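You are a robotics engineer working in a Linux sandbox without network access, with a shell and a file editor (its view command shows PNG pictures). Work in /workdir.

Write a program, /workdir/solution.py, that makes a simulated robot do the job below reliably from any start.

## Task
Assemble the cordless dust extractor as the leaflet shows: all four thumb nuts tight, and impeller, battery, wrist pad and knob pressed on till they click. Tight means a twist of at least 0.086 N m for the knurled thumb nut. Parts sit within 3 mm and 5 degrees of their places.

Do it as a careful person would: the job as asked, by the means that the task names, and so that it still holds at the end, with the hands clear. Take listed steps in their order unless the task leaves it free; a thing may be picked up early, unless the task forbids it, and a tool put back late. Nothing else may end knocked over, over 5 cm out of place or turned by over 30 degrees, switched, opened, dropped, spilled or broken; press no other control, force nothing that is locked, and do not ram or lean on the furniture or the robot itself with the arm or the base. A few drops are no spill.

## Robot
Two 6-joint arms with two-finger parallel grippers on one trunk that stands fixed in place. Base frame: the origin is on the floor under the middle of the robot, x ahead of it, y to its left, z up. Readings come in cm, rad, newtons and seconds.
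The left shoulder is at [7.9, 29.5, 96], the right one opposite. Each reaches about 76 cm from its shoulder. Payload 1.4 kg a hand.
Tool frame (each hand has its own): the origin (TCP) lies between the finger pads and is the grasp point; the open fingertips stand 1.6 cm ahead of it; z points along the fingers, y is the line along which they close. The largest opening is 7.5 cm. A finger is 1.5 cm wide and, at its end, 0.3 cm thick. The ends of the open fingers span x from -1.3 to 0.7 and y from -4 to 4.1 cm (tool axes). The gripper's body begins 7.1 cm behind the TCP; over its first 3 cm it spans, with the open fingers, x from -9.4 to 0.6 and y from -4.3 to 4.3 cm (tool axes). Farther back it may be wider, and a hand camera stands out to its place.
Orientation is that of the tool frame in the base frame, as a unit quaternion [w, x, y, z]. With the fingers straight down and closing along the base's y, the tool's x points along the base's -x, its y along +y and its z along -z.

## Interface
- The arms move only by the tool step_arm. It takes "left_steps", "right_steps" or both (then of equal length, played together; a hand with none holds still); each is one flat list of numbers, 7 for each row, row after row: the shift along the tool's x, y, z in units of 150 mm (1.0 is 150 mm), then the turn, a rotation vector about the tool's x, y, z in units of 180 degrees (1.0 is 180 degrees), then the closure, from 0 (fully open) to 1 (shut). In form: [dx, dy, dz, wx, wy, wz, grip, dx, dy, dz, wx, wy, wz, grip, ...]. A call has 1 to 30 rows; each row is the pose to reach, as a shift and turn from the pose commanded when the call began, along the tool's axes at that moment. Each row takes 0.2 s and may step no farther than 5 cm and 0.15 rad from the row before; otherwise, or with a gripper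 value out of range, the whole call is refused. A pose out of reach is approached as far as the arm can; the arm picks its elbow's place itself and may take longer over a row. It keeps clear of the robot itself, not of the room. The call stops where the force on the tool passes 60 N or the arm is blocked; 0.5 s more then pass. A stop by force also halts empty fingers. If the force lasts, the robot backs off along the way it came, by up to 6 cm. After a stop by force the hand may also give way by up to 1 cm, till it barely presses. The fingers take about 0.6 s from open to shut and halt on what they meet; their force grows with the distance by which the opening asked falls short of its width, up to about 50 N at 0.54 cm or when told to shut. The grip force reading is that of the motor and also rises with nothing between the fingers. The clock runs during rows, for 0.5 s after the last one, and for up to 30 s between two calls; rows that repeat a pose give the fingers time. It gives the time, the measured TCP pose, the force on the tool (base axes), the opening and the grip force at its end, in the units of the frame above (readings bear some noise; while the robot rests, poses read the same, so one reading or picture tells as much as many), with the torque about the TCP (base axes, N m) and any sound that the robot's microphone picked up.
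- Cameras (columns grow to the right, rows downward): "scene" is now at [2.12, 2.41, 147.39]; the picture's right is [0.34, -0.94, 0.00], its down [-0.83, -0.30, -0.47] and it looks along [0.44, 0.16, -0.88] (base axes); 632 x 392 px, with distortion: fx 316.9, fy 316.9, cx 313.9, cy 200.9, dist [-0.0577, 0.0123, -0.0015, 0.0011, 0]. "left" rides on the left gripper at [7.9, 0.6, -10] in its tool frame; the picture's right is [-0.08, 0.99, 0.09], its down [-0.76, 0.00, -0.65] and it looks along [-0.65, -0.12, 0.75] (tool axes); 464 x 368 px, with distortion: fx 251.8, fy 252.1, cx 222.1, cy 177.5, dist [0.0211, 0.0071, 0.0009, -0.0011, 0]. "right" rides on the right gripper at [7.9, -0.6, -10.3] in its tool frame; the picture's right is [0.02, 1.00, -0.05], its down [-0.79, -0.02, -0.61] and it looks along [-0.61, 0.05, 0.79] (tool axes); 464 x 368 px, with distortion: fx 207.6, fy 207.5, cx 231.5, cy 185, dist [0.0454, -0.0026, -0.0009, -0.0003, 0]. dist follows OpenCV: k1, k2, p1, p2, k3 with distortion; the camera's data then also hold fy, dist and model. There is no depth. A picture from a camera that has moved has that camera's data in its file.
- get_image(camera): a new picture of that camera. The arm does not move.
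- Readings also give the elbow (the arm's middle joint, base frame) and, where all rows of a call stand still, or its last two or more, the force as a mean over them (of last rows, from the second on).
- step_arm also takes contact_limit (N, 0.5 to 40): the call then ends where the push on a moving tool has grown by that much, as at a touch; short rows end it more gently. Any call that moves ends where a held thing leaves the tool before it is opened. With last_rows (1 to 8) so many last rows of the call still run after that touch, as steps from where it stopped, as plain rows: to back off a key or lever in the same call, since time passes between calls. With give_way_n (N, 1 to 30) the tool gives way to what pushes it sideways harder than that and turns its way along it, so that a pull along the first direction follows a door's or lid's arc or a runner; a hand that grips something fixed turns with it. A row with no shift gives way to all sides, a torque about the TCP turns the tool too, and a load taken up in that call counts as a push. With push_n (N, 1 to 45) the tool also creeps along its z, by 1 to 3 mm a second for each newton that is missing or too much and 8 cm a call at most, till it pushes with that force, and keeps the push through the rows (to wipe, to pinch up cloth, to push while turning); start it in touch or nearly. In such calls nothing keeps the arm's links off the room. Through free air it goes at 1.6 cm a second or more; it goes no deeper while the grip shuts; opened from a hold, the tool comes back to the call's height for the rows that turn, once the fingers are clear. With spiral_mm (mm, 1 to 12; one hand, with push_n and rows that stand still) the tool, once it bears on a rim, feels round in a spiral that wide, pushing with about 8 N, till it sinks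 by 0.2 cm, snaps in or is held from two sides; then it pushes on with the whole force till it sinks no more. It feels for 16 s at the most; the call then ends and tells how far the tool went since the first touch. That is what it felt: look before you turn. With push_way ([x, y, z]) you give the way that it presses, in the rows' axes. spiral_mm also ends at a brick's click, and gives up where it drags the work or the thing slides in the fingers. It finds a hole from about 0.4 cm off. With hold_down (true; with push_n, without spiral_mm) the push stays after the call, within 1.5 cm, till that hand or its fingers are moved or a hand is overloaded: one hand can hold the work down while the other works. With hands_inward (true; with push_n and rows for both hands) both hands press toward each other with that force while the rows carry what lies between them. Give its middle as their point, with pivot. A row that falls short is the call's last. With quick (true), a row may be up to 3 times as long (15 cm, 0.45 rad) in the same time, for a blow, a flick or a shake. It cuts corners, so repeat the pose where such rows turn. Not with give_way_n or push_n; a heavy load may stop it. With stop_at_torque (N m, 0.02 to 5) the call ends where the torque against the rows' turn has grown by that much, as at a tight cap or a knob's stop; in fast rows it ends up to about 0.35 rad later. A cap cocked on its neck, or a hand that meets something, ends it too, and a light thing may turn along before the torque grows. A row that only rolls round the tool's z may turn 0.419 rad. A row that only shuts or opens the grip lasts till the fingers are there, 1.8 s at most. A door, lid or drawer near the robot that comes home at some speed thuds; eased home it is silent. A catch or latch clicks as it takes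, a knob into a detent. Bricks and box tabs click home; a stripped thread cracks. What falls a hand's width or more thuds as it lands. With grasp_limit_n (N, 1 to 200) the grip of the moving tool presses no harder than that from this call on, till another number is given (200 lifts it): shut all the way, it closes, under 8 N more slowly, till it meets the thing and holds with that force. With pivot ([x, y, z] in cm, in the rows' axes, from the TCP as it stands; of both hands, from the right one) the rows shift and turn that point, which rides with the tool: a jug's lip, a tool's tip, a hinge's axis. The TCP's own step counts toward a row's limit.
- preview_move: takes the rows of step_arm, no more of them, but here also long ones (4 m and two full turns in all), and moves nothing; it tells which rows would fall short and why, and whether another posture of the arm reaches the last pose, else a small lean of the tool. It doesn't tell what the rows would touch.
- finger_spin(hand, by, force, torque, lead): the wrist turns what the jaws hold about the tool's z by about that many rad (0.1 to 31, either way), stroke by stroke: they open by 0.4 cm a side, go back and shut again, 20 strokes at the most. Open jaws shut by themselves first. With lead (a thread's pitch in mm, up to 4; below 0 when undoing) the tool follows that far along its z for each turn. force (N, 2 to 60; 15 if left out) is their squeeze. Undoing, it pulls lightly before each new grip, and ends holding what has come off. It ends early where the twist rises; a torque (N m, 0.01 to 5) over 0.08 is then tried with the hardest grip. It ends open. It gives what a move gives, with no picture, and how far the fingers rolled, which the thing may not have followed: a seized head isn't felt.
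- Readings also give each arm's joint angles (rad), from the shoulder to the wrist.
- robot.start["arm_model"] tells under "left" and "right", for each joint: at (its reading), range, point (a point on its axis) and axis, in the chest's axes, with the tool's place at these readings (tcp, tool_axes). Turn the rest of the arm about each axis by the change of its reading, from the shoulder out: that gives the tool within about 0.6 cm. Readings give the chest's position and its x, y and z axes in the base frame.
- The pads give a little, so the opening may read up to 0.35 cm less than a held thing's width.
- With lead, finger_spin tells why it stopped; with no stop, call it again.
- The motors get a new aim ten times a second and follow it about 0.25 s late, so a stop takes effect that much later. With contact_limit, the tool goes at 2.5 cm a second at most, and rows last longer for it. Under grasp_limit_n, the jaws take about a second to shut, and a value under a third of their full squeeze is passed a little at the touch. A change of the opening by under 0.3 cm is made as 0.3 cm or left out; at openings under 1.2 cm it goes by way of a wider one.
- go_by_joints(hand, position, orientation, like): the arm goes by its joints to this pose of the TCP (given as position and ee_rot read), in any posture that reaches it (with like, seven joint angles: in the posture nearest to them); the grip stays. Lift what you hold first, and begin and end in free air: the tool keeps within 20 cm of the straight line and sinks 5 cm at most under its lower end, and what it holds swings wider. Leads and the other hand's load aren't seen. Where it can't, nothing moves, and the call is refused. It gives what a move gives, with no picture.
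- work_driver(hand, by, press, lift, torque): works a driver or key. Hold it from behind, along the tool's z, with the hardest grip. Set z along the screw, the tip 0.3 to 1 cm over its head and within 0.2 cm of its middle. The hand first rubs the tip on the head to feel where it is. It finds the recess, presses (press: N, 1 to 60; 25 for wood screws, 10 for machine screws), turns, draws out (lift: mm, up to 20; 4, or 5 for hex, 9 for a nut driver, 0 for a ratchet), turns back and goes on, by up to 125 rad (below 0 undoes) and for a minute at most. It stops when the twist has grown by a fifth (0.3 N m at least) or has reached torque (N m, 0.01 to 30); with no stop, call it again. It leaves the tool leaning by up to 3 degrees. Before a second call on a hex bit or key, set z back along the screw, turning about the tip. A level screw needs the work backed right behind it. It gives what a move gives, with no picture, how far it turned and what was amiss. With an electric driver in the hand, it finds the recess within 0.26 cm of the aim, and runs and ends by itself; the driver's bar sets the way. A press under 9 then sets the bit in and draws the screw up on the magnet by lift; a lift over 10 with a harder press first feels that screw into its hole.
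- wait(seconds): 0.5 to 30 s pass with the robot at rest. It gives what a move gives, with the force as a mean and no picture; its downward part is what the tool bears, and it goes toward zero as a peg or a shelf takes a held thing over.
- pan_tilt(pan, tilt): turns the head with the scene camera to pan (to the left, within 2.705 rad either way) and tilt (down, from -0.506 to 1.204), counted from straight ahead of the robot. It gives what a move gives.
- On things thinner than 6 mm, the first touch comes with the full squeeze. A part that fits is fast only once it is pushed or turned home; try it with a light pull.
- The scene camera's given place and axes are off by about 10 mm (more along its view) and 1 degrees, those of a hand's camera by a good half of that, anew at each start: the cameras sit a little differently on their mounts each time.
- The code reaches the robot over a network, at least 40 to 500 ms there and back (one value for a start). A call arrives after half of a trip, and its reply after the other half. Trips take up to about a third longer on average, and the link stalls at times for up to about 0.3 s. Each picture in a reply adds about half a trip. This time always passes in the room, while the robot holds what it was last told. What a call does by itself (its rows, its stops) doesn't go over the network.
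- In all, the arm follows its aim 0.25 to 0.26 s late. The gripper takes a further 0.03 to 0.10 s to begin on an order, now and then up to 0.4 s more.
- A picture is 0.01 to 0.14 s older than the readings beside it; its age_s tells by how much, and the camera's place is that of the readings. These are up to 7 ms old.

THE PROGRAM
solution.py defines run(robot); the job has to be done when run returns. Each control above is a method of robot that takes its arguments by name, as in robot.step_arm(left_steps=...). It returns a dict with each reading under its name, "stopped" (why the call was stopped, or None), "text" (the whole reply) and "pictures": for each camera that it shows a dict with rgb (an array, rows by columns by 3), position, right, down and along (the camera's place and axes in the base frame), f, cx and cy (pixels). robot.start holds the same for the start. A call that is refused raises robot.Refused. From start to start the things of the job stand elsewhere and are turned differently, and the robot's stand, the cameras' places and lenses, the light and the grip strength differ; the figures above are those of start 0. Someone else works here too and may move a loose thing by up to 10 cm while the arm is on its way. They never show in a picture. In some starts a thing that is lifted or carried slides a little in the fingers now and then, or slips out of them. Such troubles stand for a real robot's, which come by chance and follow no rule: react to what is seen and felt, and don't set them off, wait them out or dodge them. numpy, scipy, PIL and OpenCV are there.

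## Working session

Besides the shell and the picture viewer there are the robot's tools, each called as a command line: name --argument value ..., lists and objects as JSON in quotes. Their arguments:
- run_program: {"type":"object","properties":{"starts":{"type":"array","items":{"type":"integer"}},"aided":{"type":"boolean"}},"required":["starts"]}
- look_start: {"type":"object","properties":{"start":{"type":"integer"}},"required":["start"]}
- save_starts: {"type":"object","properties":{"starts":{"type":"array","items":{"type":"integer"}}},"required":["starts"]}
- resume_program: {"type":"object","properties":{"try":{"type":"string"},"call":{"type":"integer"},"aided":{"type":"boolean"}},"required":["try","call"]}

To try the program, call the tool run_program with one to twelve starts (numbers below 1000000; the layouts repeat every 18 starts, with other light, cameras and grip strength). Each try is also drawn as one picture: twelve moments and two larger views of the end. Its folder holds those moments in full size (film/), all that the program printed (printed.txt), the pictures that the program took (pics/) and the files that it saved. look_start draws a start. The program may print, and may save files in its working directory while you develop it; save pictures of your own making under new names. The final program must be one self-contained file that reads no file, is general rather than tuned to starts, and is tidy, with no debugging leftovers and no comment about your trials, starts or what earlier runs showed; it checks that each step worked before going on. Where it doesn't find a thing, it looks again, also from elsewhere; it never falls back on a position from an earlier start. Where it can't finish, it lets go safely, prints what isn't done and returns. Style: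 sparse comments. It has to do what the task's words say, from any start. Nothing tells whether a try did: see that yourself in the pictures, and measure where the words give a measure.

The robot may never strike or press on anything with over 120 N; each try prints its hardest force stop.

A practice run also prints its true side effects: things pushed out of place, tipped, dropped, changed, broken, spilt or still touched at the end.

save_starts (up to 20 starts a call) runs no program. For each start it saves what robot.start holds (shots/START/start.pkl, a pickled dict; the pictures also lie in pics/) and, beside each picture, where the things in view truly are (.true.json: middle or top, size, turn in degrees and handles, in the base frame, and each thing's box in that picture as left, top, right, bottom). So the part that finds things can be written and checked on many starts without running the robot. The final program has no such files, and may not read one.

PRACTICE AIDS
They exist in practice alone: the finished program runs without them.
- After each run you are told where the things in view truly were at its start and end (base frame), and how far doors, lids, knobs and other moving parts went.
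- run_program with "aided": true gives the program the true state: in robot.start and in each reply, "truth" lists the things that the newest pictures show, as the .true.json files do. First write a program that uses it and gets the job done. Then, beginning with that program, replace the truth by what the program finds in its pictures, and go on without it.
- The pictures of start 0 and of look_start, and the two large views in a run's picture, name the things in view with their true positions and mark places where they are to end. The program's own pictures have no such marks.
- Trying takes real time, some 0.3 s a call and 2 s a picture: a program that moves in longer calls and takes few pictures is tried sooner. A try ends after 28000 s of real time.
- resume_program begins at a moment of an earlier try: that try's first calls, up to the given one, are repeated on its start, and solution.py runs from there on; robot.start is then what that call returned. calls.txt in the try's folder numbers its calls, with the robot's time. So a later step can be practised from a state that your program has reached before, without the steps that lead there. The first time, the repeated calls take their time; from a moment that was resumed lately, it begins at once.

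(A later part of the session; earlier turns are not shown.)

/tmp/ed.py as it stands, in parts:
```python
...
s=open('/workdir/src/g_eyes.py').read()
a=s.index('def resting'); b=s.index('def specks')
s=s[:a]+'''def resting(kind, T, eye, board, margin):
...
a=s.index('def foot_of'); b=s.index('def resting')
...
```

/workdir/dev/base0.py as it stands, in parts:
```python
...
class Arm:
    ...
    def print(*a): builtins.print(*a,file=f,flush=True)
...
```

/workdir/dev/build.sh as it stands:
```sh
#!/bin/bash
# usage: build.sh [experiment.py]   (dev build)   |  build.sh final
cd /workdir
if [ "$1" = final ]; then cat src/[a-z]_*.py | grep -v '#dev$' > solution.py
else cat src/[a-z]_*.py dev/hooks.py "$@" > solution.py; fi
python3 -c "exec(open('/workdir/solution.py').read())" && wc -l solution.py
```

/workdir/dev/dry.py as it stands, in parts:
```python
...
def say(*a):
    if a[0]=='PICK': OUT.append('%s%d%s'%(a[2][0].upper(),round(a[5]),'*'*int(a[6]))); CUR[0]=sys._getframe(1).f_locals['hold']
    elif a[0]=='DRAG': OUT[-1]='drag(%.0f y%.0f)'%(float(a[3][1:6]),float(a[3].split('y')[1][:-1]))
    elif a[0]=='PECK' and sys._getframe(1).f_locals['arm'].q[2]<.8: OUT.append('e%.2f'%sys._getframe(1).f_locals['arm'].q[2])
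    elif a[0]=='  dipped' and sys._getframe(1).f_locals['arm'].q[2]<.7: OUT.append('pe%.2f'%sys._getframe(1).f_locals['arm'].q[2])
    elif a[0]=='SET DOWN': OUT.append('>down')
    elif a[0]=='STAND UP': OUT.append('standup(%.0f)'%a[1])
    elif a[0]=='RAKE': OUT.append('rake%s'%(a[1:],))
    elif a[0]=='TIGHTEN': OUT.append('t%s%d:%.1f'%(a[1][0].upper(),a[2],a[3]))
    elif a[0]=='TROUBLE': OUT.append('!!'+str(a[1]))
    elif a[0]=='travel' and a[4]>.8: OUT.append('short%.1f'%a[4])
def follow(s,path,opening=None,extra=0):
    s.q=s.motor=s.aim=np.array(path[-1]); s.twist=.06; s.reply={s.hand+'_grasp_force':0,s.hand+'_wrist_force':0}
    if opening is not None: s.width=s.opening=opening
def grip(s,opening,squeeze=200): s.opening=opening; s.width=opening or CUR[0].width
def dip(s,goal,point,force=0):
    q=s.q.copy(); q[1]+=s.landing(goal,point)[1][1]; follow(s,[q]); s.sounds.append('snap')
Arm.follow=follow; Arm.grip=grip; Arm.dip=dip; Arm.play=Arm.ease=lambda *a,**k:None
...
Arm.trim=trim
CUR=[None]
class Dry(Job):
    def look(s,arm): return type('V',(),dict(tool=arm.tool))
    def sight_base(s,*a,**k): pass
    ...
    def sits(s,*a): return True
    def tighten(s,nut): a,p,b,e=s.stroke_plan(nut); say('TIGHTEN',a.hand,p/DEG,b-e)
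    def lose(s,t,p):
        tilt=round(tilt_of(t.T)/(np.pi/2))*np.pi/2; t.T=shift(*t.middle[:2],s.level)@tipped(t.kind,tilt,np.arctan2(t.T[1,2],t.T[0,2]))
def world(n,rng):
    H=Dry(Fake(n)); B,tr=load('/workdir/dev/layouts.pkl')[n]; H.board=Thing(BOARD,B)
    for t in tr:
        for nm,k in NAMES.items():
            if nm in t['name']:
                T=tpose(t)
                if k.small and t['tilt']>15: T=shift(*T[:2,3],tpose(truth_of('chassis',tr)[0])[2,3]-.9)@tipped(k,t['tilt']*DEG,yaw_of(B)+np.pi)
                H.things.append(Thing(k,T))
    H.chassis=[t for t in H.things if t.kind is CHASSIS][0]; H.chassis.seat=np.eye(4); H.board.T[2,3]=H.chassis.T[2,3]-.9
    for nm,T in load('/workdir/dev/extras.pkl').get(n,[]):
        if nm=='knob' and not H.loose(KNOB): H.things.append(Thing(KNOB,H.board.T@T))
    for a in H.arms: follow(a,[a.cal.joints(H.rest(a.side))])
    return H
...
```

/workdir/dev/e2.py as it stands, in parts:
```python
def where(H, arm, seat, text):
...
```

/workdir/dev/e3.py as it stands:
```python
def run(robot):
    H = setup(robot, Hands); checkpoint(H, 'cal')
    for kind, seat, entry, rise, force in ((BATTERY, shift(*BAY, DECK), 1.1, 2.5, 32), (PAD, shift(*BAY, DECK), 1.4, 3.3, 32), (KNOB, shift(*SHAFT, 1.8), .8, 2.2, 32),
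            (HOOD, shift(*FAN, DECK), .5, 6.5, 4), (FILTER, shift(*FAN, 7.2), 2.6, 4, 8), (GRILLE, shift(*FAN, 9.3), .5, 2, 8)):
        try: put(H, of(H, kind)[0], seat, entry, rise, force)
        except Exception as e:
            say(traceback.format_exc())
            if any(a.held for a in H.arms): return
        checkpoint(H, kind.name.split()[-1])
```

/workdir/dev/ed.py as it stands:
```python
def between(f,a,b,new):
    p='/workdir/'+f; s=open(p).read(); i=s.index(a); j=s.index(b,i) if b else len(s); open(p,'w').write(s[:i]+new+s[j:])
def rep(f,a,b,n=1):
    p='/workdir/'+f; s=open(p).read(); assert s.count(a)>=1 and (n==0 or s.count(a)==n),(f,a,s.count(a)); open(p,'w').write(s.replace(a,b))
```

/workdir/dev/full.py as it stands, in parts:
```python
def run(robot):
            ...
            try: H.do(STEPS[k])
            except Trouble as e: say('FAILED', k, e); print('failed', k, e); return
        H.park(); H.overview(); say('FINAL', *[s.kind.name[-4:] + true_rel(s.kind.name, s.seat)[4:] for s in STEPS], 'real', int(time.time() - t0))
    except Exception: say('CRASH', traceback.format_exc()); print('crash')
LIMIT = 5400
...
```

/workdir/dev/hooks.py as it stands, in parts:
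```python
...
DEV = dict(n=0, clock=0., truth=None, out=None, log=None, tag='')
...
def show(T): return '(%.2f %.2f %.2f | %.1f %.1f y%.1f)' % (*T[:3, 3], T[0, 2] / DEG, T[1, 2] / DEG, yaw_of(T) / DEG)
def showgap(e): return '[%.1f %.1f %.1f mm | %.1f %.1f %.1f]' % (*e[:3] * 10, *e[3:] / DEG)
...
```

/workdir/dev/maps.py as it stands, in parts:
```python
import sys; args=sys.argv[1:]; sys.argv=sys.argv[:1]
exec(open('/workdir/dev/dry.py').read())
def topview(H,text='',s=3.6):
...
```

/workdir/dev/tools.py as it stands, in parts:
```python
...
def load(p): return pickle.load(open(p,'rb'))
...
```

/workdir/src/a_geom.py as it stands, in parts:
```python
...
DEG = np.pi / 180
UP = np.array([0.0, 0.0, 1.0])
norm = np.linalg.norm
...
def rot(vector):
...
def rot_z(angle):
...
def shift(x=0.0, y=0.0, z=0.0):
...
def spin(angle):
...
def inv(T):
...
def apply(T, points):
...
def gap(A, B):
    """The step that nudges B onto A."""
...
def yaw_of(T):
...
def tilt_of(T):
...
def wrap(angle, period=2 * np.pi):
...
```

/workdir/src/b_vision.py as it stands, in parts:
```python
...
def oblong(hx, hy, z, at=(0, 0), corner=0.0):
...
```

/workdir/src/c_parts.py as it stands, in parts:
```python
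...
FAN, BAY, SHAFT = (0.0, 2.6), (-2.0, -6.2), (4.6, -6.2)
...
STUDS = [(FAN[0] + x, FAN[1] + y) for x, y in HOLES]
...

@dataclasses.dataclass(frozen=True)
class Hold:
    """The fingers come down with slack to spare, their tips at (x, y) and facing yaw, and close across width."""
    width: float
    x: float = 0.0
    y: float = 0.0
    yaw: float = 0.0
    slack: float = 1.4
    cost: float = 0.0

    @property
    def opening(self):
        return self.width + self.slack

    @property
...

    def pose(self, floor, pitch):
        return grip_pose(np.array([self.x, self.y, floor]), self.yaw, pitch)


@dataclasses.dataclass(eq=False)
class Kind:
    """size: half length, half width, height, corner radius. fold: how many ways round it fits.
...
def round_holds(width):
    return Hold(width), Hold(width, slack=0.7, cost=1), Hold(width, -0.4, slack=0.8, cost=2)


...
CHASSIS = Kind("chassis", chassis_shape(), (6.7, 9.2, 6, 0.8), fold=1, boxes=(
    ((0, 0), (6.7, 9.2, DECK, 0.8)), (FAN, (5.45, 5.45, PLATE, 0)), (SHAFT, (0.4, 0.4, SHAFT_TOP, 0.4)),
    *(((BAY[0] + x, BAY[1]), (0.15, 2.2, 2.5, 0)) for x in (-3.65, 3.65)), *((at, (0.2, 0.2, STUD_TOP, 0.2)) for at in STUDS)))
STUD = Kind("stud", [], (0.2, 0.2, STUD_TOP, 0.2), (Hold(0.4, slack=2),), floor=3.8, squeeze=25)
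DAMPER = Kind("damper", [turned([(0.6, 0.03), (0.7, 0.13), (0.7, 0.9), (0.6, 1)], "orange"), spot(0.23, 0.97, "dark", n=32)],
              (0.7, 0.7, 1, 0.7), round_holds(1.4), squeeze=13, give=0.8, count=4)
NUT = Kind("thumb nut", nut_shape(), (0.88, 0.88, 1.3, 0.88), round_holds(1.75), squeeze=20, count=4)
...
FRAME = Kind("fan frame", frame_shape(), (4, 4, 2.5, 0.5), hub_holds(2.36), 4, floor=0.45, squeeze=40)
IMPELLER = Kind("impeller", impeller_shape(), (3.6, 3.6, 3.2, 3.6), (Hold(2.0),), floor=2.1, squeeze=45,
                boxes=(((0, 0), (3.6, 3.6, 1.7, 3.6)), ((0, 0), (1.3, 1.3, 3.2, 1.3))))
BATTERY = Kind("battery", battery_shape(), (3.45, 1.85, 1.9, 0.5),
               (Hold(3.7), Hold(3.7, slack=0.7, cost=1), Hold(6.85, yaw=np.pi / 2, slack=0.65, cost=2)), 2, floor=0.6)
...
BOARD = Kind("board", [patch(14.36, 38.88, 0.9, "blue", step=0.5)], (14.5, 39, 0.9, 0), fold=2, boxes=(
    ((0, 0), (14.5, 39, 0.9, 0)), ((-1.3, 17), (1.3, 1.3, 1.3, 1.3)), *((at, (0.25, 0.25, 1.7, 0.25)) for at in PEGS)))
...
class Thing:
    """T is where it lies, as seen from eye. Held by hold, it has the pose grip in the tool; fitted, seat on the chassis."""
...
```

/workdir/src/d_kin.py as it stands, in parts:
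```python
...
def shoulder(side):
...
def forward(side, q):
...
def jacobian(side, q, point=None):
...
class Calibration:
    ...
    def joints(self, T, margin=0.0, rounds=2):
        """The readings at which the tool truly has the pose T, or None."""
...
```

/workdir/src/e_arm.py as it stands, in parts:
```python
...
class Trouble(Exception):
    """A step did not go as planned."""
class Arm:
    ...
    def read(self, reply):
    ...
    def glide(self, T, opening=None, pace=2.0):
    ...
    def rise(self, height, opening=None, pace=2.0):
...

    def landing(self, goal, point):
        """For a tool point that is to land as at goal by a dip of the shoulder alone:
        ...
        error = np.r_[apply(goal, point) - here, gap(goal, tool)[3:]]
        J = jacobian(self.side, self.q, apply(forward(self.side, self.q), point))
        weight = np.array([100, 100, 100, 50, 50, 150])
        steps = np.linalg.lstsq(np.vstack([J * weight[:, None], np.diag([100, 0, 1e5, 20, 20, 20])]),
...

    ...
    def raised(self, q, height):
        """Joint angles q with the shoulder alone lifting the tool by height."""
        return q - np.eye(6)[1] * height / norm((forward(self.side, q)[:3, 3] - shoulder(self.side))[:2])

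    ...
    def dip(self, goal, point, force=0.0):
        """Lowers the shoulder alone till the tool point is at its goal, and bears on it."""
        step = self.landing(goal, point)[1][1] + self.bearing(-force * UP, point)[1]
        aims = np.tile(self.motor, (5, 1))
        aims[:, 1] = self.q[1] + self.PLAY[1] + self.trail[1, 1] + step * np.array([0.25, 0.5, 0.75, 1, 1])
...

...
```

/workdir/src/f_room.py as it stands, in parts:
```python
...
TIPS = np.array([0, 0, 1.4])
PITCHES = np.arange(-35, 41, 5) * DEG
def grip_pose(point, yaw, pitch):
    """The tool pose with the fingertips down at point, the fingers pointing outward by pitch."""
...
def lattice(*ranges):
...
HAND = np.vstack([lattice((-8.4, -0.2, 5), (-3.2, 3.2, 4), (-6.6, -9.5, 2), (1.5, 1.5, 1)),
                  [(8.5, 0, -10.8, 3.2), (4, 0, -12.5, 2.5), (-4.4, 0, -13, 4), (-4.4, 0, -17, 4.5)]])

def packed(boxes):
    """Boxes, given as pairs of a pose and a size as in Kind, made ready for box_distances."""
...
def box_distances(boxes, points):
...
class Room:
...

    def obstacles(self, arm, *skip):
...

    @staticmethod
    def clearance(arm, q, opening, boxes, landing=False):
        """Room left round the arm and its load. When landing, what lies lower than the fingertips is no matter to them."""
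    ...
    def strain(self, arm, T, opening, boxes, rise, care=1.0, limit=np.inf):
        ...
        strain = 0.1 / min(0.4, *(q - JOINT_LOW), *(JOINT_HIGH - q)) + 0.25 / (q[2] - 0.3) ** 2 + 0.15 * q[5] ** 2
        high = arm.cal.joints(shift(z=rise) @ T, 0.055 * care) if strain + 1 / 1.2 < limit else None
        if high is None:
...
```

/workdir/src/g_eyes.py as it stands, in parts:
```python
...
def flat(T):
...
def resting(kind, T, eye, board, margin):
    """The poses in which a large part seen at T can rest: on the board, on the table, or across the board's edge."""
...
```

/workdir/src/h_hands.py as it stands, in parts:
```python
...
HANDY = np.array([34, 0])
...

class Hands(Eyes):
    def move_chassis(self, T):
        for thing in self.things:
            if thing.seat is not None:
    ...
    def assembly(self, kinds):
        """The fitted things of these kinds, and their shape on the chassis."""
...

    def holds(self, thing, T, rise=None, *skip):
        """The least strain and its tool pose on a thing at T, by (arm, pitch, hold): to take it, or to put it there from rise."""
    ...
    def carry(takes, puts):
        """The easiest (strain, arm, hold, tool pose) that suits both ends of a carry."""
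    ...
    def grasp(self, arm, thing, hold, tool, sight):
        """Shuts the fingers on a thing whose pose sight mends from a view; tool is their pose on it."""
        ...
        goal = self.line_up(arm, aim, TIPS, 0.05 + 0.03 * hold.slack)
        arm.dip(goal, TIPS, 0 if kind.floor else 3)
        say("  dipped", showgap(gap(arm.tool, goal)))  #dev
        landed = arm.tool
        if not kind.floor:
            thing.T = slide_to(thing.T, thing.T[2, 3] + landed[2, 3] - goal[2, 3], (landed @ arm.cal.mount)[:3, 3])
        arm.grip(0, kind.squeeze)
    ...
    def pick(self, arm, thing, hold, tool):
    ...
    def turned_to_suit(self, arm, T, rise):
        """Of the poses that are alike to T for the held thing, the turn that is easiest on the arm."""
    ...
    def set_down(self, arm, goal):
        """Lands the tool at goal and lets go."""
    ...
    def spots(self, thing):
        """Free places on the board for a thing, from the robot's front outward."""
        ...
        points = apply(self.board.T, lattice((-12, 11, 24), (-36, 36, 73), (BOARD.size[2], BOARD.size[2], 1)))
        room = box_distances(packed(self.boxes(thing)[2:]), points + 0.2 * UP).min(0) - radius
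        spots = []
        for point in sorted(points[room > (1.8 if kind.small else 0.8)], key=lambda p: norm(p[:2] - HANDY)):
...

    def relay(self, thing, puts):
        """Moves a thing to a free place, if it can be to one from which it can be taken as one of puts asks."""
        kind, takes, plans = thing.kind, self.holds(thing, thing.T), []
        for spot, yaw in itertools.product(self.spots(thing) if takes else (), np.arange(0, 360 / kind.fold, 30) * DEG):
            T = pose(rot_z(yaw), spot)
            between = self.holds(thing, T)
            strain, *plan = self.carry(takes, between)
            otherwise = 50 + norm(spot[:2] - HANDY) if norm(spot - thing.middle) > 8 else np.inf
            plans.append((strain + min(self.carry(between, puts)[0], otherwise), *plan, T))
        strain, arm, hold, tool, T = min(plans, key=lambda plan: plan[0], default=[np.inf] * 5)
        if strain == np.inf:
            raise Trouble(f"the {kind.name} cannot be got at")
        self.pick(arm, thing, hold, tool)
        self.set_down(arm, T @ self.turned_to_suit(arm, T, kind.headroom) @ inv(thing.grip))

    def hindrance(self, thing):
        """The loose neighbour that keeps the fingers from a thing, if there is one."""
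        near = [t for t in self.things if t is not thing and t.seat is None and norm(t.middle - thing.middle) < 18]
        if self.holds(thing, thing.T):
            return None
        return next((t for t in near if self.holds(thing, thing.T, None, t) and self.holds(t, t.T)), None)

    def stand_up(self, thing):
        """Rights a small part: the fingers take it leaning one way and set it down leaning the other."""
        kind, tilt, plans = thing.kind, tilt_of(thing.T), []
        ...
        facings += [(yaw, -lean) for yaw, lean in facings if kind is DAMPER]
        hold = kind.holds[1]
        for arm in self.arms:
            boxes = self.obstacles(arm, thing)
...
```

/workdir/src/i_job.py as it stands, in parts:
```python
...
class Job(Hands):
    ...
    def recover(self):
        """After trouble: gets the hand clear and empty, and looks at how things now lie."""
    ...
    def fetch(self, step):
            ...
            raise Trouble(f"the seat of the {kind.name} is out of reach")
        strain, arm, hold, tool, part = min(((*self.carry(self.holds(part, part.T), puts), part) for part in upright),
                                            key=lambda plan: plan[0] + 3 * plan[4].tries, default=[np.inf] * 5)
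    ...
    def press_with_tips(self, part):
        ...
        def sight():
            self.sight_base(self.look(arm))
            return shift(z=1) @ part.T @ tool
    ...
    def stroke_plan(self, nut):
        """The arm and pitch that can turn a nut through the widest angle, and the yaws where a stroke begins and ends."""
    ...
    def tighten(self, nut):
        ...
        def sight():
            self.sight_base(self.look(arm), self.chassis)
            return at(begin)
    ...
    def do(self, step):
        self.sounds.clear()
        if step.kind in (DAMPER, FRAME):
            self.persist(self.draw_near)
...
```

```bash
cd /workdir && cat > /tmp/e.py <<'E'
exec(open('/workdir/dev/ed.py').read())
between('src/c_parts.py','@dataclasses.dataclass(frozen=True)','    @property\n    def opening','''@dataclasses.dataclass(frozen=True)
class Hold:
    """The fingers come down with slack to spare, their tips at (x, y) and facing yaw, and close across width.
    One that stays lift above the usual height is a makeshift, only good for moving a thing out of a corner."""
    width: float
    x: float = 0.0
    y: float = 0.0
    yaw: float = 0.0
    slack: float = 1.4
    cost: float = 0.0
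    lift: float = 0.0
    lean: float = 0.0

''')
between('src/c_parts.py','    def pose(self, floor, pitch)','@dataclasses.dataclass(eq=False)\nclass Kind','''    def pose(self, floor, pitch):
        height = floor + self.lift + abs(np.sin(self.lean)) * self.opening / 2
        return pose(rot_z(self.yaw) @ rot([self.lean, 0, 0]), (self.x, self.y, height)) @ grip_pose(np.zeros(3), 0, pitch)


''')
rep('src/c_parts.py','''    return Hold(width), Hold(width, slack=0.7, cost=1), Hold(width, -0.4, slack=0.8, cost=2)
''','''    makeshifts = (Hold(width, x, slack=0.7, cost=2, lift=0.35, lean=lean) for x, lean in ((0, 0), (-0.4, 0), (-0.3, 0.2), (-0.3, -0.2)))
    return Hold(width), Hold(width, slack=0.7, cost=1), Hold(width, -0.4, slack=0.8, cost=2), *makeshifts
''')
between('src/h_hands.py','    def holds','    @staticmethod\n    def carry','''    def holds(self, thing, T, rise=None, ways=None, skip=None):
        """The least strain and its tool pose on a thing at T, by (arm, pitch, hold): to take it, or to put it there from rise."""
        kind, options = thing.kind, {}
        boxes = {arm: self.obstacles(arm, thing, skip) for arm in self.arms}
        if ways is None:
            ways = itertools.product(self.arms, PITCHES, [hold for hold in kind.holds if not hold.lift])
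        for arm, pitch, hold in ways:
            least, outward = np.inf, (T[:3, 3] - shoulder(arm.side)) * [1, 1, 0] @ T[:3, :3]
            opening = hold.letting_go if rise else hold.opening
            for tool in sorted(kind.turns @ hold.pose(kind.floor, pitch), key=lambda tool: tool[:3, 0] @ outward):
                strain = self.strain(arm, T @ tool, opening, boxes[arm], rise or kind.headroom, limit=least)
                if strain < least:
                    least, options[arm, pitch, hold] = strain, (strain + hold.cost + (pitch / DEG - 10) ** 2 / 1200, tool)
        return options

    def any_holds(self, thing, skip=None):
        return self.holds(thing, thing.T, None, itertools.product(self.arms, PITCHES, thing.kind.holds), skip)

''')
rep('src/h_hands.py','''        arm.dip(goal, TIPS, 0 if kind.floor else 3)
''','''        grounded = not kind.floor + hold.lift
        arm.dip(goal, TIPS, 3 * grounded)
''')
rep('src/h_hands.py','        if not kind.floor:\n','        if grounded:\n')
between('src/h_hands.py','    def relay','    def stand_up','''    def relay(self, thing, puts):
        """Moves a thing to a free place, if it can be to one from which it can be taken as one of puts asks."""
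        kind, takes, plans = thing.kind, self.any_holds(thing), []
        takes = dict(sorted(takes.items(), key=lambda item: item[1][0])[:12])
        for spot, yaw in itertools.product(self.spots(thing) if takes else (), np.arange(0, 360 / kind.fold, 30) * DEG):
            T = pose(rot_z(yaw), spot)
            strain, *plan = self.carry(takes, self.holds(thing, T, ways=takes))
            otherwise = 50 + norm(spot[:2] - HANDY) if norm(spot - thing.middle) > 8 else np.inf
            if strain < np.inf:
                plans.append((strain + min(self.carry(self.holds(thing, T, ways=puts), puts)[0], otherwise), *plan, T))
        strain, arm, hold, tool, T = min(plans, key=lambda plan: plan[0], default=[np.inf] * 5)
        if strain == np.inf:
            raise Trouble(f"the {kind.name} cannot be got at")
        self.pick(arm, thing, hold, tool)
        self.set_down(arm, T @ self.turned_to_suit(arm, T, kind.headroom) @ inv(thing.grip))

    def hindrance(self, thing):
        """The loose neighbour that keeps the fingers from a thing, if there is one."""
        near = [t for t in self.things if t is not thing and t.seat is None and norm(t.middle - thing.middle) < 18]
        if self.any_holds(thing):
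            return None
        return next((t for t in near if self.any_holds(thing, t) and self.any_holds(t)), None)

''')
between('src/h_hands.py','        hold = kind.holds[1]\n',None,'''        spots, boxes = [tuple(spot) for spot in self.spots(thing)], {arm: self.obstacles(arm, thing) for arm in self.arms}

        def at(hold, point, yaw, pitch):
            return pose(rot_z(yaw), point) @ hold.pose(0, pitch)

        @functools.cache
        def strain(arm, hold, *where):
            return self.strain(arm, at(hold, *where), hold.opening, boxes[arm], kind.headroom) + hold.cost

        for arm, hold, (facing, lean), before, after in itertools.product(self.arms, kind.holds[1:4:2], facings, PITCHES, PITCHES):
            left, first = lean + before - after, strain(arm, hold, tuple(foot), facing, before)
            upright = abs(left) < 21 * DEG
            if first == np.inf or not upright and abs(abs(left) - np.pi / 2) > 21 * DEG:
                continue
            for spot, yaw in itertools.product(spots, yaws):
                cost = first + strain(arm, hold, spot, yaw, after) + 6 * abs(wrap(left, np.pi / 2)) + abs(before) + abs(after)
                if cost < np.inf and not upright:
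                    cost += 20 + strain(arm, hold, spot, yaw, -np.sign(left) * PITCHES[-1])
                plans.append((cost, arm, hold, (foot, facing, before), (spot, yaw, after)))
        cost, arm, hold, source, target = min(plans, key=lambda plan: plan[0], default=[np.inf] * 5)
        if cost == np.inf:
            raise Trouble(f"the tipped {kind.name} cannot be got at")
        say("STAND UP", cost, tilt / DEG, np.array([*source[1:], *target[1:]]) / DEG)  #dev
        self.pick(arm, thing, hold, inv(thing.T) @ at(hold, *source))
        self.set_down(arm, at(hold, *target))
        self.lose(thing, thing.middle)

    def pulls(self, handles):
        """Each short, free pull of the chassis: the handle, the way, and where the chassis should then stand."""
        rim = oblong(*CHASSIS.size[:2], 0.5, corner=CHASSIS.size[3])
        rim = np.vstack([rim, lattice((-6.7, 6.7, 2), (-8, 8, 17), (0.5, 0.5, 1)), lattice((-5, 5, 11), (-9.2, 9.2, 2), (0.5, 0.5, 1))])
        boxes = packed(self.boxes(*(t for t in self.things if t.seat is not None))[2:])
        needed = np.minimum(box_distances(boxes, apply(self.chassis.T, rim)).min(1) - 0.4, np.where(boxes[1][:, 0] > 0.3, 2, 0.5))

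        def overhang(T):
            return max(0.5, (abs(apply(inv(self.board.T) @ T, rim)[:, :2]) - BOARD.size[:2]).max())

        for handle, bearing in itertools.product(handles, np.arange(-45, 46, 15) * DEG):
            T, way = flat(self.chassis.T), rot_z(bearing) @ [-1, 0, 0]
            for length in range(1, 7):
                point = apply(T, (*handle.seat[:2, 3], 0))
                lever = point - T[:3, 3]
                T = shift(*point + way) @ spin(np.cross(lever, way)[2] / (80 + lever @ lever)) @ shift(*-point) @ T
                if overhang(T) > overhang(self.chassis.T) or (box_distances(boxes, apply(T, rim)).min(1) < needed).any():
                    break
                yield handle, way * length, T

    def draw_near(self):
        """Slides the chassis toward the robot, by a stud or the impeller's hub, as far as that helps and the way is free."""
        def burden(T):
            far = max(apply(T, (*BAY, 0))[0] - 46, apply(T, (*FAN, 0))[0] - 48, 0)
            return far + 25 * wrap(yaw_of(T) - np.pi / 2, np.pi) ** 2

        def sight(view):
            self.sight_base(view, slack=1.5)
            handle.T = self.chassis.T @ handle.seat

        handles = self.assembly([IMPELLER])[0] or [Thing(STUD, None, seat=shift(*at)) for at in STUDS]
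        for _ in range(4):
            handle, way, T = min(self.pulls(handles), key=lambda pull: burden(pull[2]), default=(None, None, self.chassis.T))
            if burden(T) > burden(self.chassis.T) - 1.9:
                return
            handle.T = self.chassis.T @ handle.seat
            takes, start = self.holds(handle, handle.T), self.chassis.T
            self.move_chassis(shift(*way) @ start)
            _, arm, hold, tool = self.carry(takes, self.holds(handle, self.chassis.T @ handle.seat, ways=takes))
            self.move_chassis(start)
            if arm is None:
                return
            self.grasp(arm, handle, hold, tool, sight)
            before, handle.grip = arm.tool, None
            arm.glide(shift(*way) @ before, pace=0.5)
            self.move_chassis(shift(*(gap(arm.tool, before)[:3] - way)[:2]) @ T)
            arm.grip(hold.opening)
            arm.rise(handle.kind.headroom)
            sight(self.look(arm))
            say("DRAG", handle.seat[:2, 3], way, show(self.chassis.T), showgap(gap(self.chassis.T, T)))  #dev
''')
rep('src/i_job.py','self.carry(self.holds(part, part.T), puts)','self.carry(self.holds(part, part.T, ways=puts), puts)')
rep('src/i_job.py','self.sight_base(self.look(arm), self.chassis)','self.sight_base(self.look(arm))')
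rep('src/i_job.py','in (DAMPER, FRAME):','in (DAMPER, FRAME, BATTERY):')
rep('src/f_room.py','(8.5, 0, -10.8, 3.2)','(8.5, 0, -10.8, 2.8)')
rep('dev/dry.py',"    def tighten(s,nut): a,p,b,e=s.stroke_plan(nut); say('TIGHTEN',a.hand,p/DEG,b-e)\n","    def tighten(s,nut): NOW[0]=nut; CUR[0]=NUT.holds[0]; Job.tighten(s,nut); NOW[0]=None\n")
rep('dev/dry.py',"s.twist=.06;","s.twist=.4 if NOW[0] and NOW[0].turned>41 else .06;")
rep('dev/dry.py',"CUR=[None]","CUR=[None]; NOW=[None]")
rep('dev/dry.py',"    for nm,T in load(","""    for t in H.things:
        if not t.kind.small and t is not H.chassis and t.T[2,3]<H.level-.3: t.T=resting(t.kind,t.T,t.T[:3,3]+50*UP,H.board.T,.1)[-1]
    for nm,T in load(""")
rep('dev/dry.py',"'*'*int(a[6])))","'*'*int(a[6])+'^'*(sys._getframe(1).f_locals['hold'].lift>0)))")
E
python3 /tmp/e.py && time dev/dryall 0 1 3 4 6 7 8 9 12 13 16 | cut -c1-380
```

```text
0 (46 7 y-93) 33s drag(46 y-93) L15|L20|R20|L25|rame L20|ller L15|R30 tL10:2.4|R30 tL25:2.4|L35 tL14:2.4|standup(8) R40* >down R20 tR14:2.4|tery L5| pad R29|knob R25|hood L11|lter R35|ille R30
1 (42 -5 y92) 35s drag(48 y87) R15|R15|drag(42 y92) L15|L15|rame L20|ller L15|R15 tR10:2.4|R10 tR10:2.4|R10 tR10:2.4|R15 tR10:2.4|tery L30| pad R8|knob R15|hood L17|lter R15|ille R15
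3 (44 -2 y94) 37s drag(51 y86) drag(46 y92) R20|L15|L15|L25|rame drag(44 y94) L20|ller L15|R15 tR10:2.4|R15 tR10:2.4|R15 tR10:2.4|R15 tR14:2.4|tery L30| pad R35|knob -|hood L17|lter R20|ille R20
4 (34 5 y89) 97s L0|L0|L20**^ >down L9|L20**^ >down L9|rame L10|ller L10|L10 tL10:2.4|R20 tR10:2.4|R5 tR10:2.4|R10 tR14:2.4|tery L0| pad R0|knob R20**^ >down L6|hood L10|lter R15|ille R15
6 (41 10 y88) 45s drag(45 y87) L15|L15|L10|L10|rame L15|ller L10|L15 tL10:2.4|L15 tL10:2.4|R15 tR14:2.4|L25 tL10:2.4|tery drag(41 y88) L20| pad R35|knob standup(28) R20* >down standup(7) R40* >down L30|hood L18|lter R25|ille R25
7 (44 -4 y91) 30s R20|drag(48 y95) L25|L25|R25|rame L30|ller L25|R15 tR14:2.4|R15 tR10:2.4|R10 tR10:2.4|R30 tR14:2.4|tery drag(44 y91) L40*| pad R5 e0.74|knob -|hood L15|lter R15|ille R15
8 (38 -15 y94) 44s R10|R15|L20|L15|rame R25|ller R15|R10 tR10:2.4|R10 tR10:2.4|R10 tR10:2.4|R19**^ >down R9 tR10:2.4|tery R20| pad R28|knob R10|hood L20|lter R15|ille R10
9 (40 1 y-94) 40s L10|L15|R10|R20|rame L15|ller L15|R15 tR10:2.4|R15 tR14:2.4|standup(32) L15**^ >down standup(8) L40* >down L15 tL14:2.4|-|tery L5| pad R10|knob L15|hood L15|lter R5|ille R15
12 (40 6 y-91) 41s L10|L10|L40 short1.0|R20|rame L15|ller L15|L15 tL10:2.4|L15 tL14:2.4|R25 tL10:2.4|R15** tR10:2.4|tery L35| pad R25|knob L25|hood L10|lter R20|ille R20
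13 (34 13 y-83) 48s L0|L10|L15|L20|rame L10|ller L10|L10 tL10:2.4|L15 tL10:2.4|L25 tL10:2.4|standup(33) L20**^ >down standup(8) L40* >down L0 tL10:2.4|tery L11| pad R25|knob R25|hood L10|lter L5|ille R25
16 (51 -1 y93) 26s drag(51 y93) R20|R15|L20|L15|rame L25|ller L20|R20 tR20:2.4|R20 tR14:2.4|R15 tR10:2.4|standup(8) R40* !!hand does not come to rest over its aim|tery L20 >down R31 e0.59| pad !!seat of wrist pad is out of reach|knob L35|hood L15|lter R25|ille R30
real	4m4.995s
user	7m57.182s
sys	0m0.653s
```

```bash
cd /workdir && cat > /tmp/e.py <<'E'
exec(open('/workdir/dev/ed.py').read())
rep('src/h_hands.py','''

class Hands(Eyes):''','''

def too_far(chassis):
    return max(apply(chassis, (*BAY, 0))[0] - 46, apply(chassis, (*FAN, 0))[0] - 48, 0)


def burden(chassis):
    return too_far(chassis) + 25 * wrap(yaw_of(chassis) - np.pi / 2, np.pi) ** 2


class Hands(Eyes):''')
rep('src/h_hands.py','''        room = box_distances(packed(self.boxes(thing)[2:]), points + 0.2 * UP).min(0) - radius
''','''        lane = shift(x=-too_far(self.chassis.T)) @ self.chassis.T, CHASSIS.size
        room = box_distances(packed([*self.boxes(thing)[2:], lane]), points + 0.2 * UP).min(0) - radius
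''')
rep('src/h_hands.py','def pulls(self, handles):','def pulls(self, handles, skip=None):')
rep('src/h_hands.py','self.boxes(*(t for t in self.things if t.seat is not None))','self.boxes(skip, *(t for t in self.things if t.seat is not None))')
between('src/h_hands.py','        def burden(T):','        def sight(view):','''        def gain(skip):
            return burden(self.chassis.T) - min((burden(T) for _, _, T in self.pulls(handles, skip)), default=np.inf)

''')
between('src/h_hands.py','''        for _ in range(4):
            handle, way''','            handle.T = self.chassis.T @ handle.seat\n            takes','''        for _ in range(5):
            if gain(None) < 1.9:
                blocking = [t for t in self.things if t.seat is None and too_far(self.chassis.T) > 4.5 and gain(t) > 2.9]
                if not blocking or handles[0].kind is STUD:
                    return
                self.relay(blocking[0], {})
                continue
            handle, way, T = min(self.pulls(handles), key=lambda pull: burden(pull[2]))
''')
E
python3 /tmp/e.py && cat > /tmp/d.py <<'E'
import sys; sys.argv=sys.argv[:1]
exec(open('/workdir/dev/dry.py').read())
s0=say
def say(*a):
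    if a[0]=='PICK': CUR[0]=sys._getframe(1).f_locals['hold']
    print(*a)
H=world(16,None); t=[t for t in H.things if t.kind.small and tilt_of(t.T)>.3][0]
try: H.stand_up(t)
except Trouble: print(H.active.q)
E
python3 /tmp/d.py | tail -14 | cut -c1-150;  dev/dryall 16 7| cut -c1-380
```

```text
STAND UP 7.888188795062392 90.0 [  5.24  40.   150.   -35.  ]
PICK thumb nut right (35.95 -23.34 74.98 | -57.1 -5.2 y-174.8) pitch 40.00000000000001 1
travel right (34.56 -23.47 78.51 | 36.7 3.4 y5.2) short 0.0 ends 12.572019336249138 1.7389758525620689
  line_up [17.7 4.9 0.0 mm | 1.5 -5.5 0.0] height 2.7999736109196505 elbow 2.7591624117309927
  line_up [0.1 0.0 0.0 mm | 0.0 -0.1 0.0] height 1.4184752397373757 elbow 2.7769092290661557
  line_up [-0.0 -0.0 0.0 mm | 0.0 -0.1 0.0] height 1.4243356095010569 elbow 2.7769092293442688
  line_up [0.0 0.0 0.0 mm | 0.0 -0.1 0.0] height 1.4247038031562766 elbow 2.7769092296847235
  line_up [-0.0 -0.0 -0.0 mm | 0.0 -0.1 0.0] height 1.4247492672680409 elbow 2.7769092300171505
  line_up [-0.0 -0.0 0.0 mm | 0.0 -0.1 0.0] height 1.4247523515096248 elbow 2.776909230350501
  line_up [-0.0 -0.0 0.0 mm | 0.0 -0.1 0.0] height 1.4247535969334706 elbow 2.7769092306836938
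  line_up [-0.0 -0.0 0.0 mm | 0.0 -0.1 0.0] height 1.4247542298748357 elbow 2.7769092310168766
  line_up [-0.0 -0.0 0.0 mm | 0.0 -0.1 0.0] height 1.4247546842177314 elbow 2.776909231350039
[ 0.27  0.26  2.78 -0.64  1.68  0.14]
7 (44 -4 y91) 31s R20|drag(48 y95) L25|L25|R25|rame L30|ller L25|R15 tR14:2.4|R15 tR10:2.4|R10 tR10:2.4|R30 tR14:2.4|tery drag(44 y91) L40*| pad R5 e0.74|knob -|hood L15|lter R15|ille R15
16 (45 -1 y92) 29s drag(51 y93) R20|R15|L20|L15|rame L25|ller L20|R20 tR20:2.4|R20 tR14:2.4|R15 tR10:2.4|standup(9) R40* !!hand does not come to rest over its aim|tery L15 >down drag(45 y92) L30| pad R35|knob L29|hood L15|lter R25|ille R30
```

```bash
cd /workdir && cat > /tmp/e.py <<'E'
exec(open('/workdir/dev/ed.py').read())
rep('src/e_arm.py','''        step = self.landing(goal, point)[1][1] + self.bearing(-force * UP, point)[1]
''','''        step = self.bearing(-force * UP, point)[1] - self.height(goal, point) / self.jacobian(point)[2, 1]
''')
rep('src/e_arm.py','''        J = jacobian(self.side, self.q, apply(forward(self.side, self.q), point))
        return J[:3].T @ force''','''        return self.jacobian(point)[:3].T @ force''')
rep('src/e_arm.py','''        J = jacobian(self.side, self.q, apply(forward(self.side, self.q), point))
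''','''        J = self.jacobian(point)
''')
rep('src/e_arm.py','''    def landing(self''','''    def jacobian(self, point):
        return jacobian(self.side, self.q, apply(forward(self.side, self.q), point))

    def landing(self''')
rep('src/e_arm.py','''        return q - np.eye(6)[1] * height / norm((forward(self.side, q)[:3, 3] - shoulder(self.side))[:2])''','''        return q + np.eye(6)[1] * height / jacobian(self.side, q)[2, 1]''')
rep('src/f_room.py','''        high = arm.cal.joints(''','''        strain += (20 / norm((T[:3, 3] - shoulder(arm.side))[:2])) ** 2
        high = arm.cal.joints(''')
rep('dev/full.py','''            except Trouble as e: say('FAILED', k, e); print('failed', k, e); return
''','''            except Exception as e:
                say('FAILED', k, e, '' if isinstance(e, Trouble) else traceback.format_exc()); print('failed', k, e)
                if DEV['tag'] != 'tighten': return
                DEV['deadline'] = t0 + LIMIT; H.recover()
''')
E
python3 /tmp/e.py && dev/dryall 16 4 | cut -c1-380; dev/build.sh dev/full.py; for r in runs/018*; do grep -E "STEP" $r/out.txt | awk '{printf "%s:%d/%d ", $3,$1,$NF}'; echo; done
```

```text
4 (34 5 y89) 96s L0|L0|L20**^ >down L9|L20**^ >down R16|rame L10|ller L10|L10 tL10:2.4|R20 tR10:2.4|R10 tR10:2.4|R5 tR14:2.4|tery L0| pad R0|knob L27**^ >down L4|hood L10|lter R15|ille R15
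16 (45 -1 y92) 29s drag(51 y93) R20|R15|L20|L15|rame L25|ller L20|R20 tR20:2.4|R20 tR14:2.4|R15 tR10:2.4|standup(9) R40* !!hand does not come to rest over its aim|tery L15 >down drag(45 y92) L30| pad R35|knob L29|hood L15|lter R25|ille R30
2130 solution.py
0:77/146 1:161/269 2:201/350 3:246/434 4:290/512 
0:79/146 1:140/235 2:183/318 3:268/458 4:306/543 5:350/637 6:396/752 7:1591/5948 8:1932/6848 9:2088/7080 10:2236/7256 11:2445/7528 12:2543/7684 13:2692/7953 14:2789/8104 :0/0 
0:83/128 1:188/278 2:249/366 3:316/478 4:426/655 5:467/760 6:519/854 7:1417/5034 8:2377/9789 9:2925/11458 10:3048/11570 11:3137/11912 12:3307/12123 13:3832/13746 
0:86/139 1:275/429 2:380/622 3:425/720 4:631/937 
```

```bash
cd /workdir && python3 - <<'E'
exec(open('/workdir/dev/ed.py').read())
rep('dev/dry.py',"q[1]+=s.landing(goal,point)[1][1];","q[1]-=s.height(goal,point)/s.jacobian(point)[2,1];")
E
dev/dryall 16 13| cut -c1-380; dev/build.sh dev/full.py
```

```text
13 (34 13 y-83) 45s L0|L10|L15|L20|rame L10|ller L10|L10 tL10:2.4|L15 tL10:2.4|L25 tL10:2.4|standup(34) R20**^ >down standup(9) L40* >down L10 tL10:2.4|tery L11| pad R25|knob R25|hood L10|lter L5|ille R25
16 (45 -1 y92) 30s drag(51 y93) R20|R15|L20|L15|rame L25|ller L20|R20 tR20:2.4|R20 tR14:2.4|R15 tR10:2.4|standup(9) R40* >down R25 tR35:2.2|tery L15 >down drag(45 y92) L30| pad R35|knob L29|hood L15|lter R25|ille R30
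2130 solution.py
```

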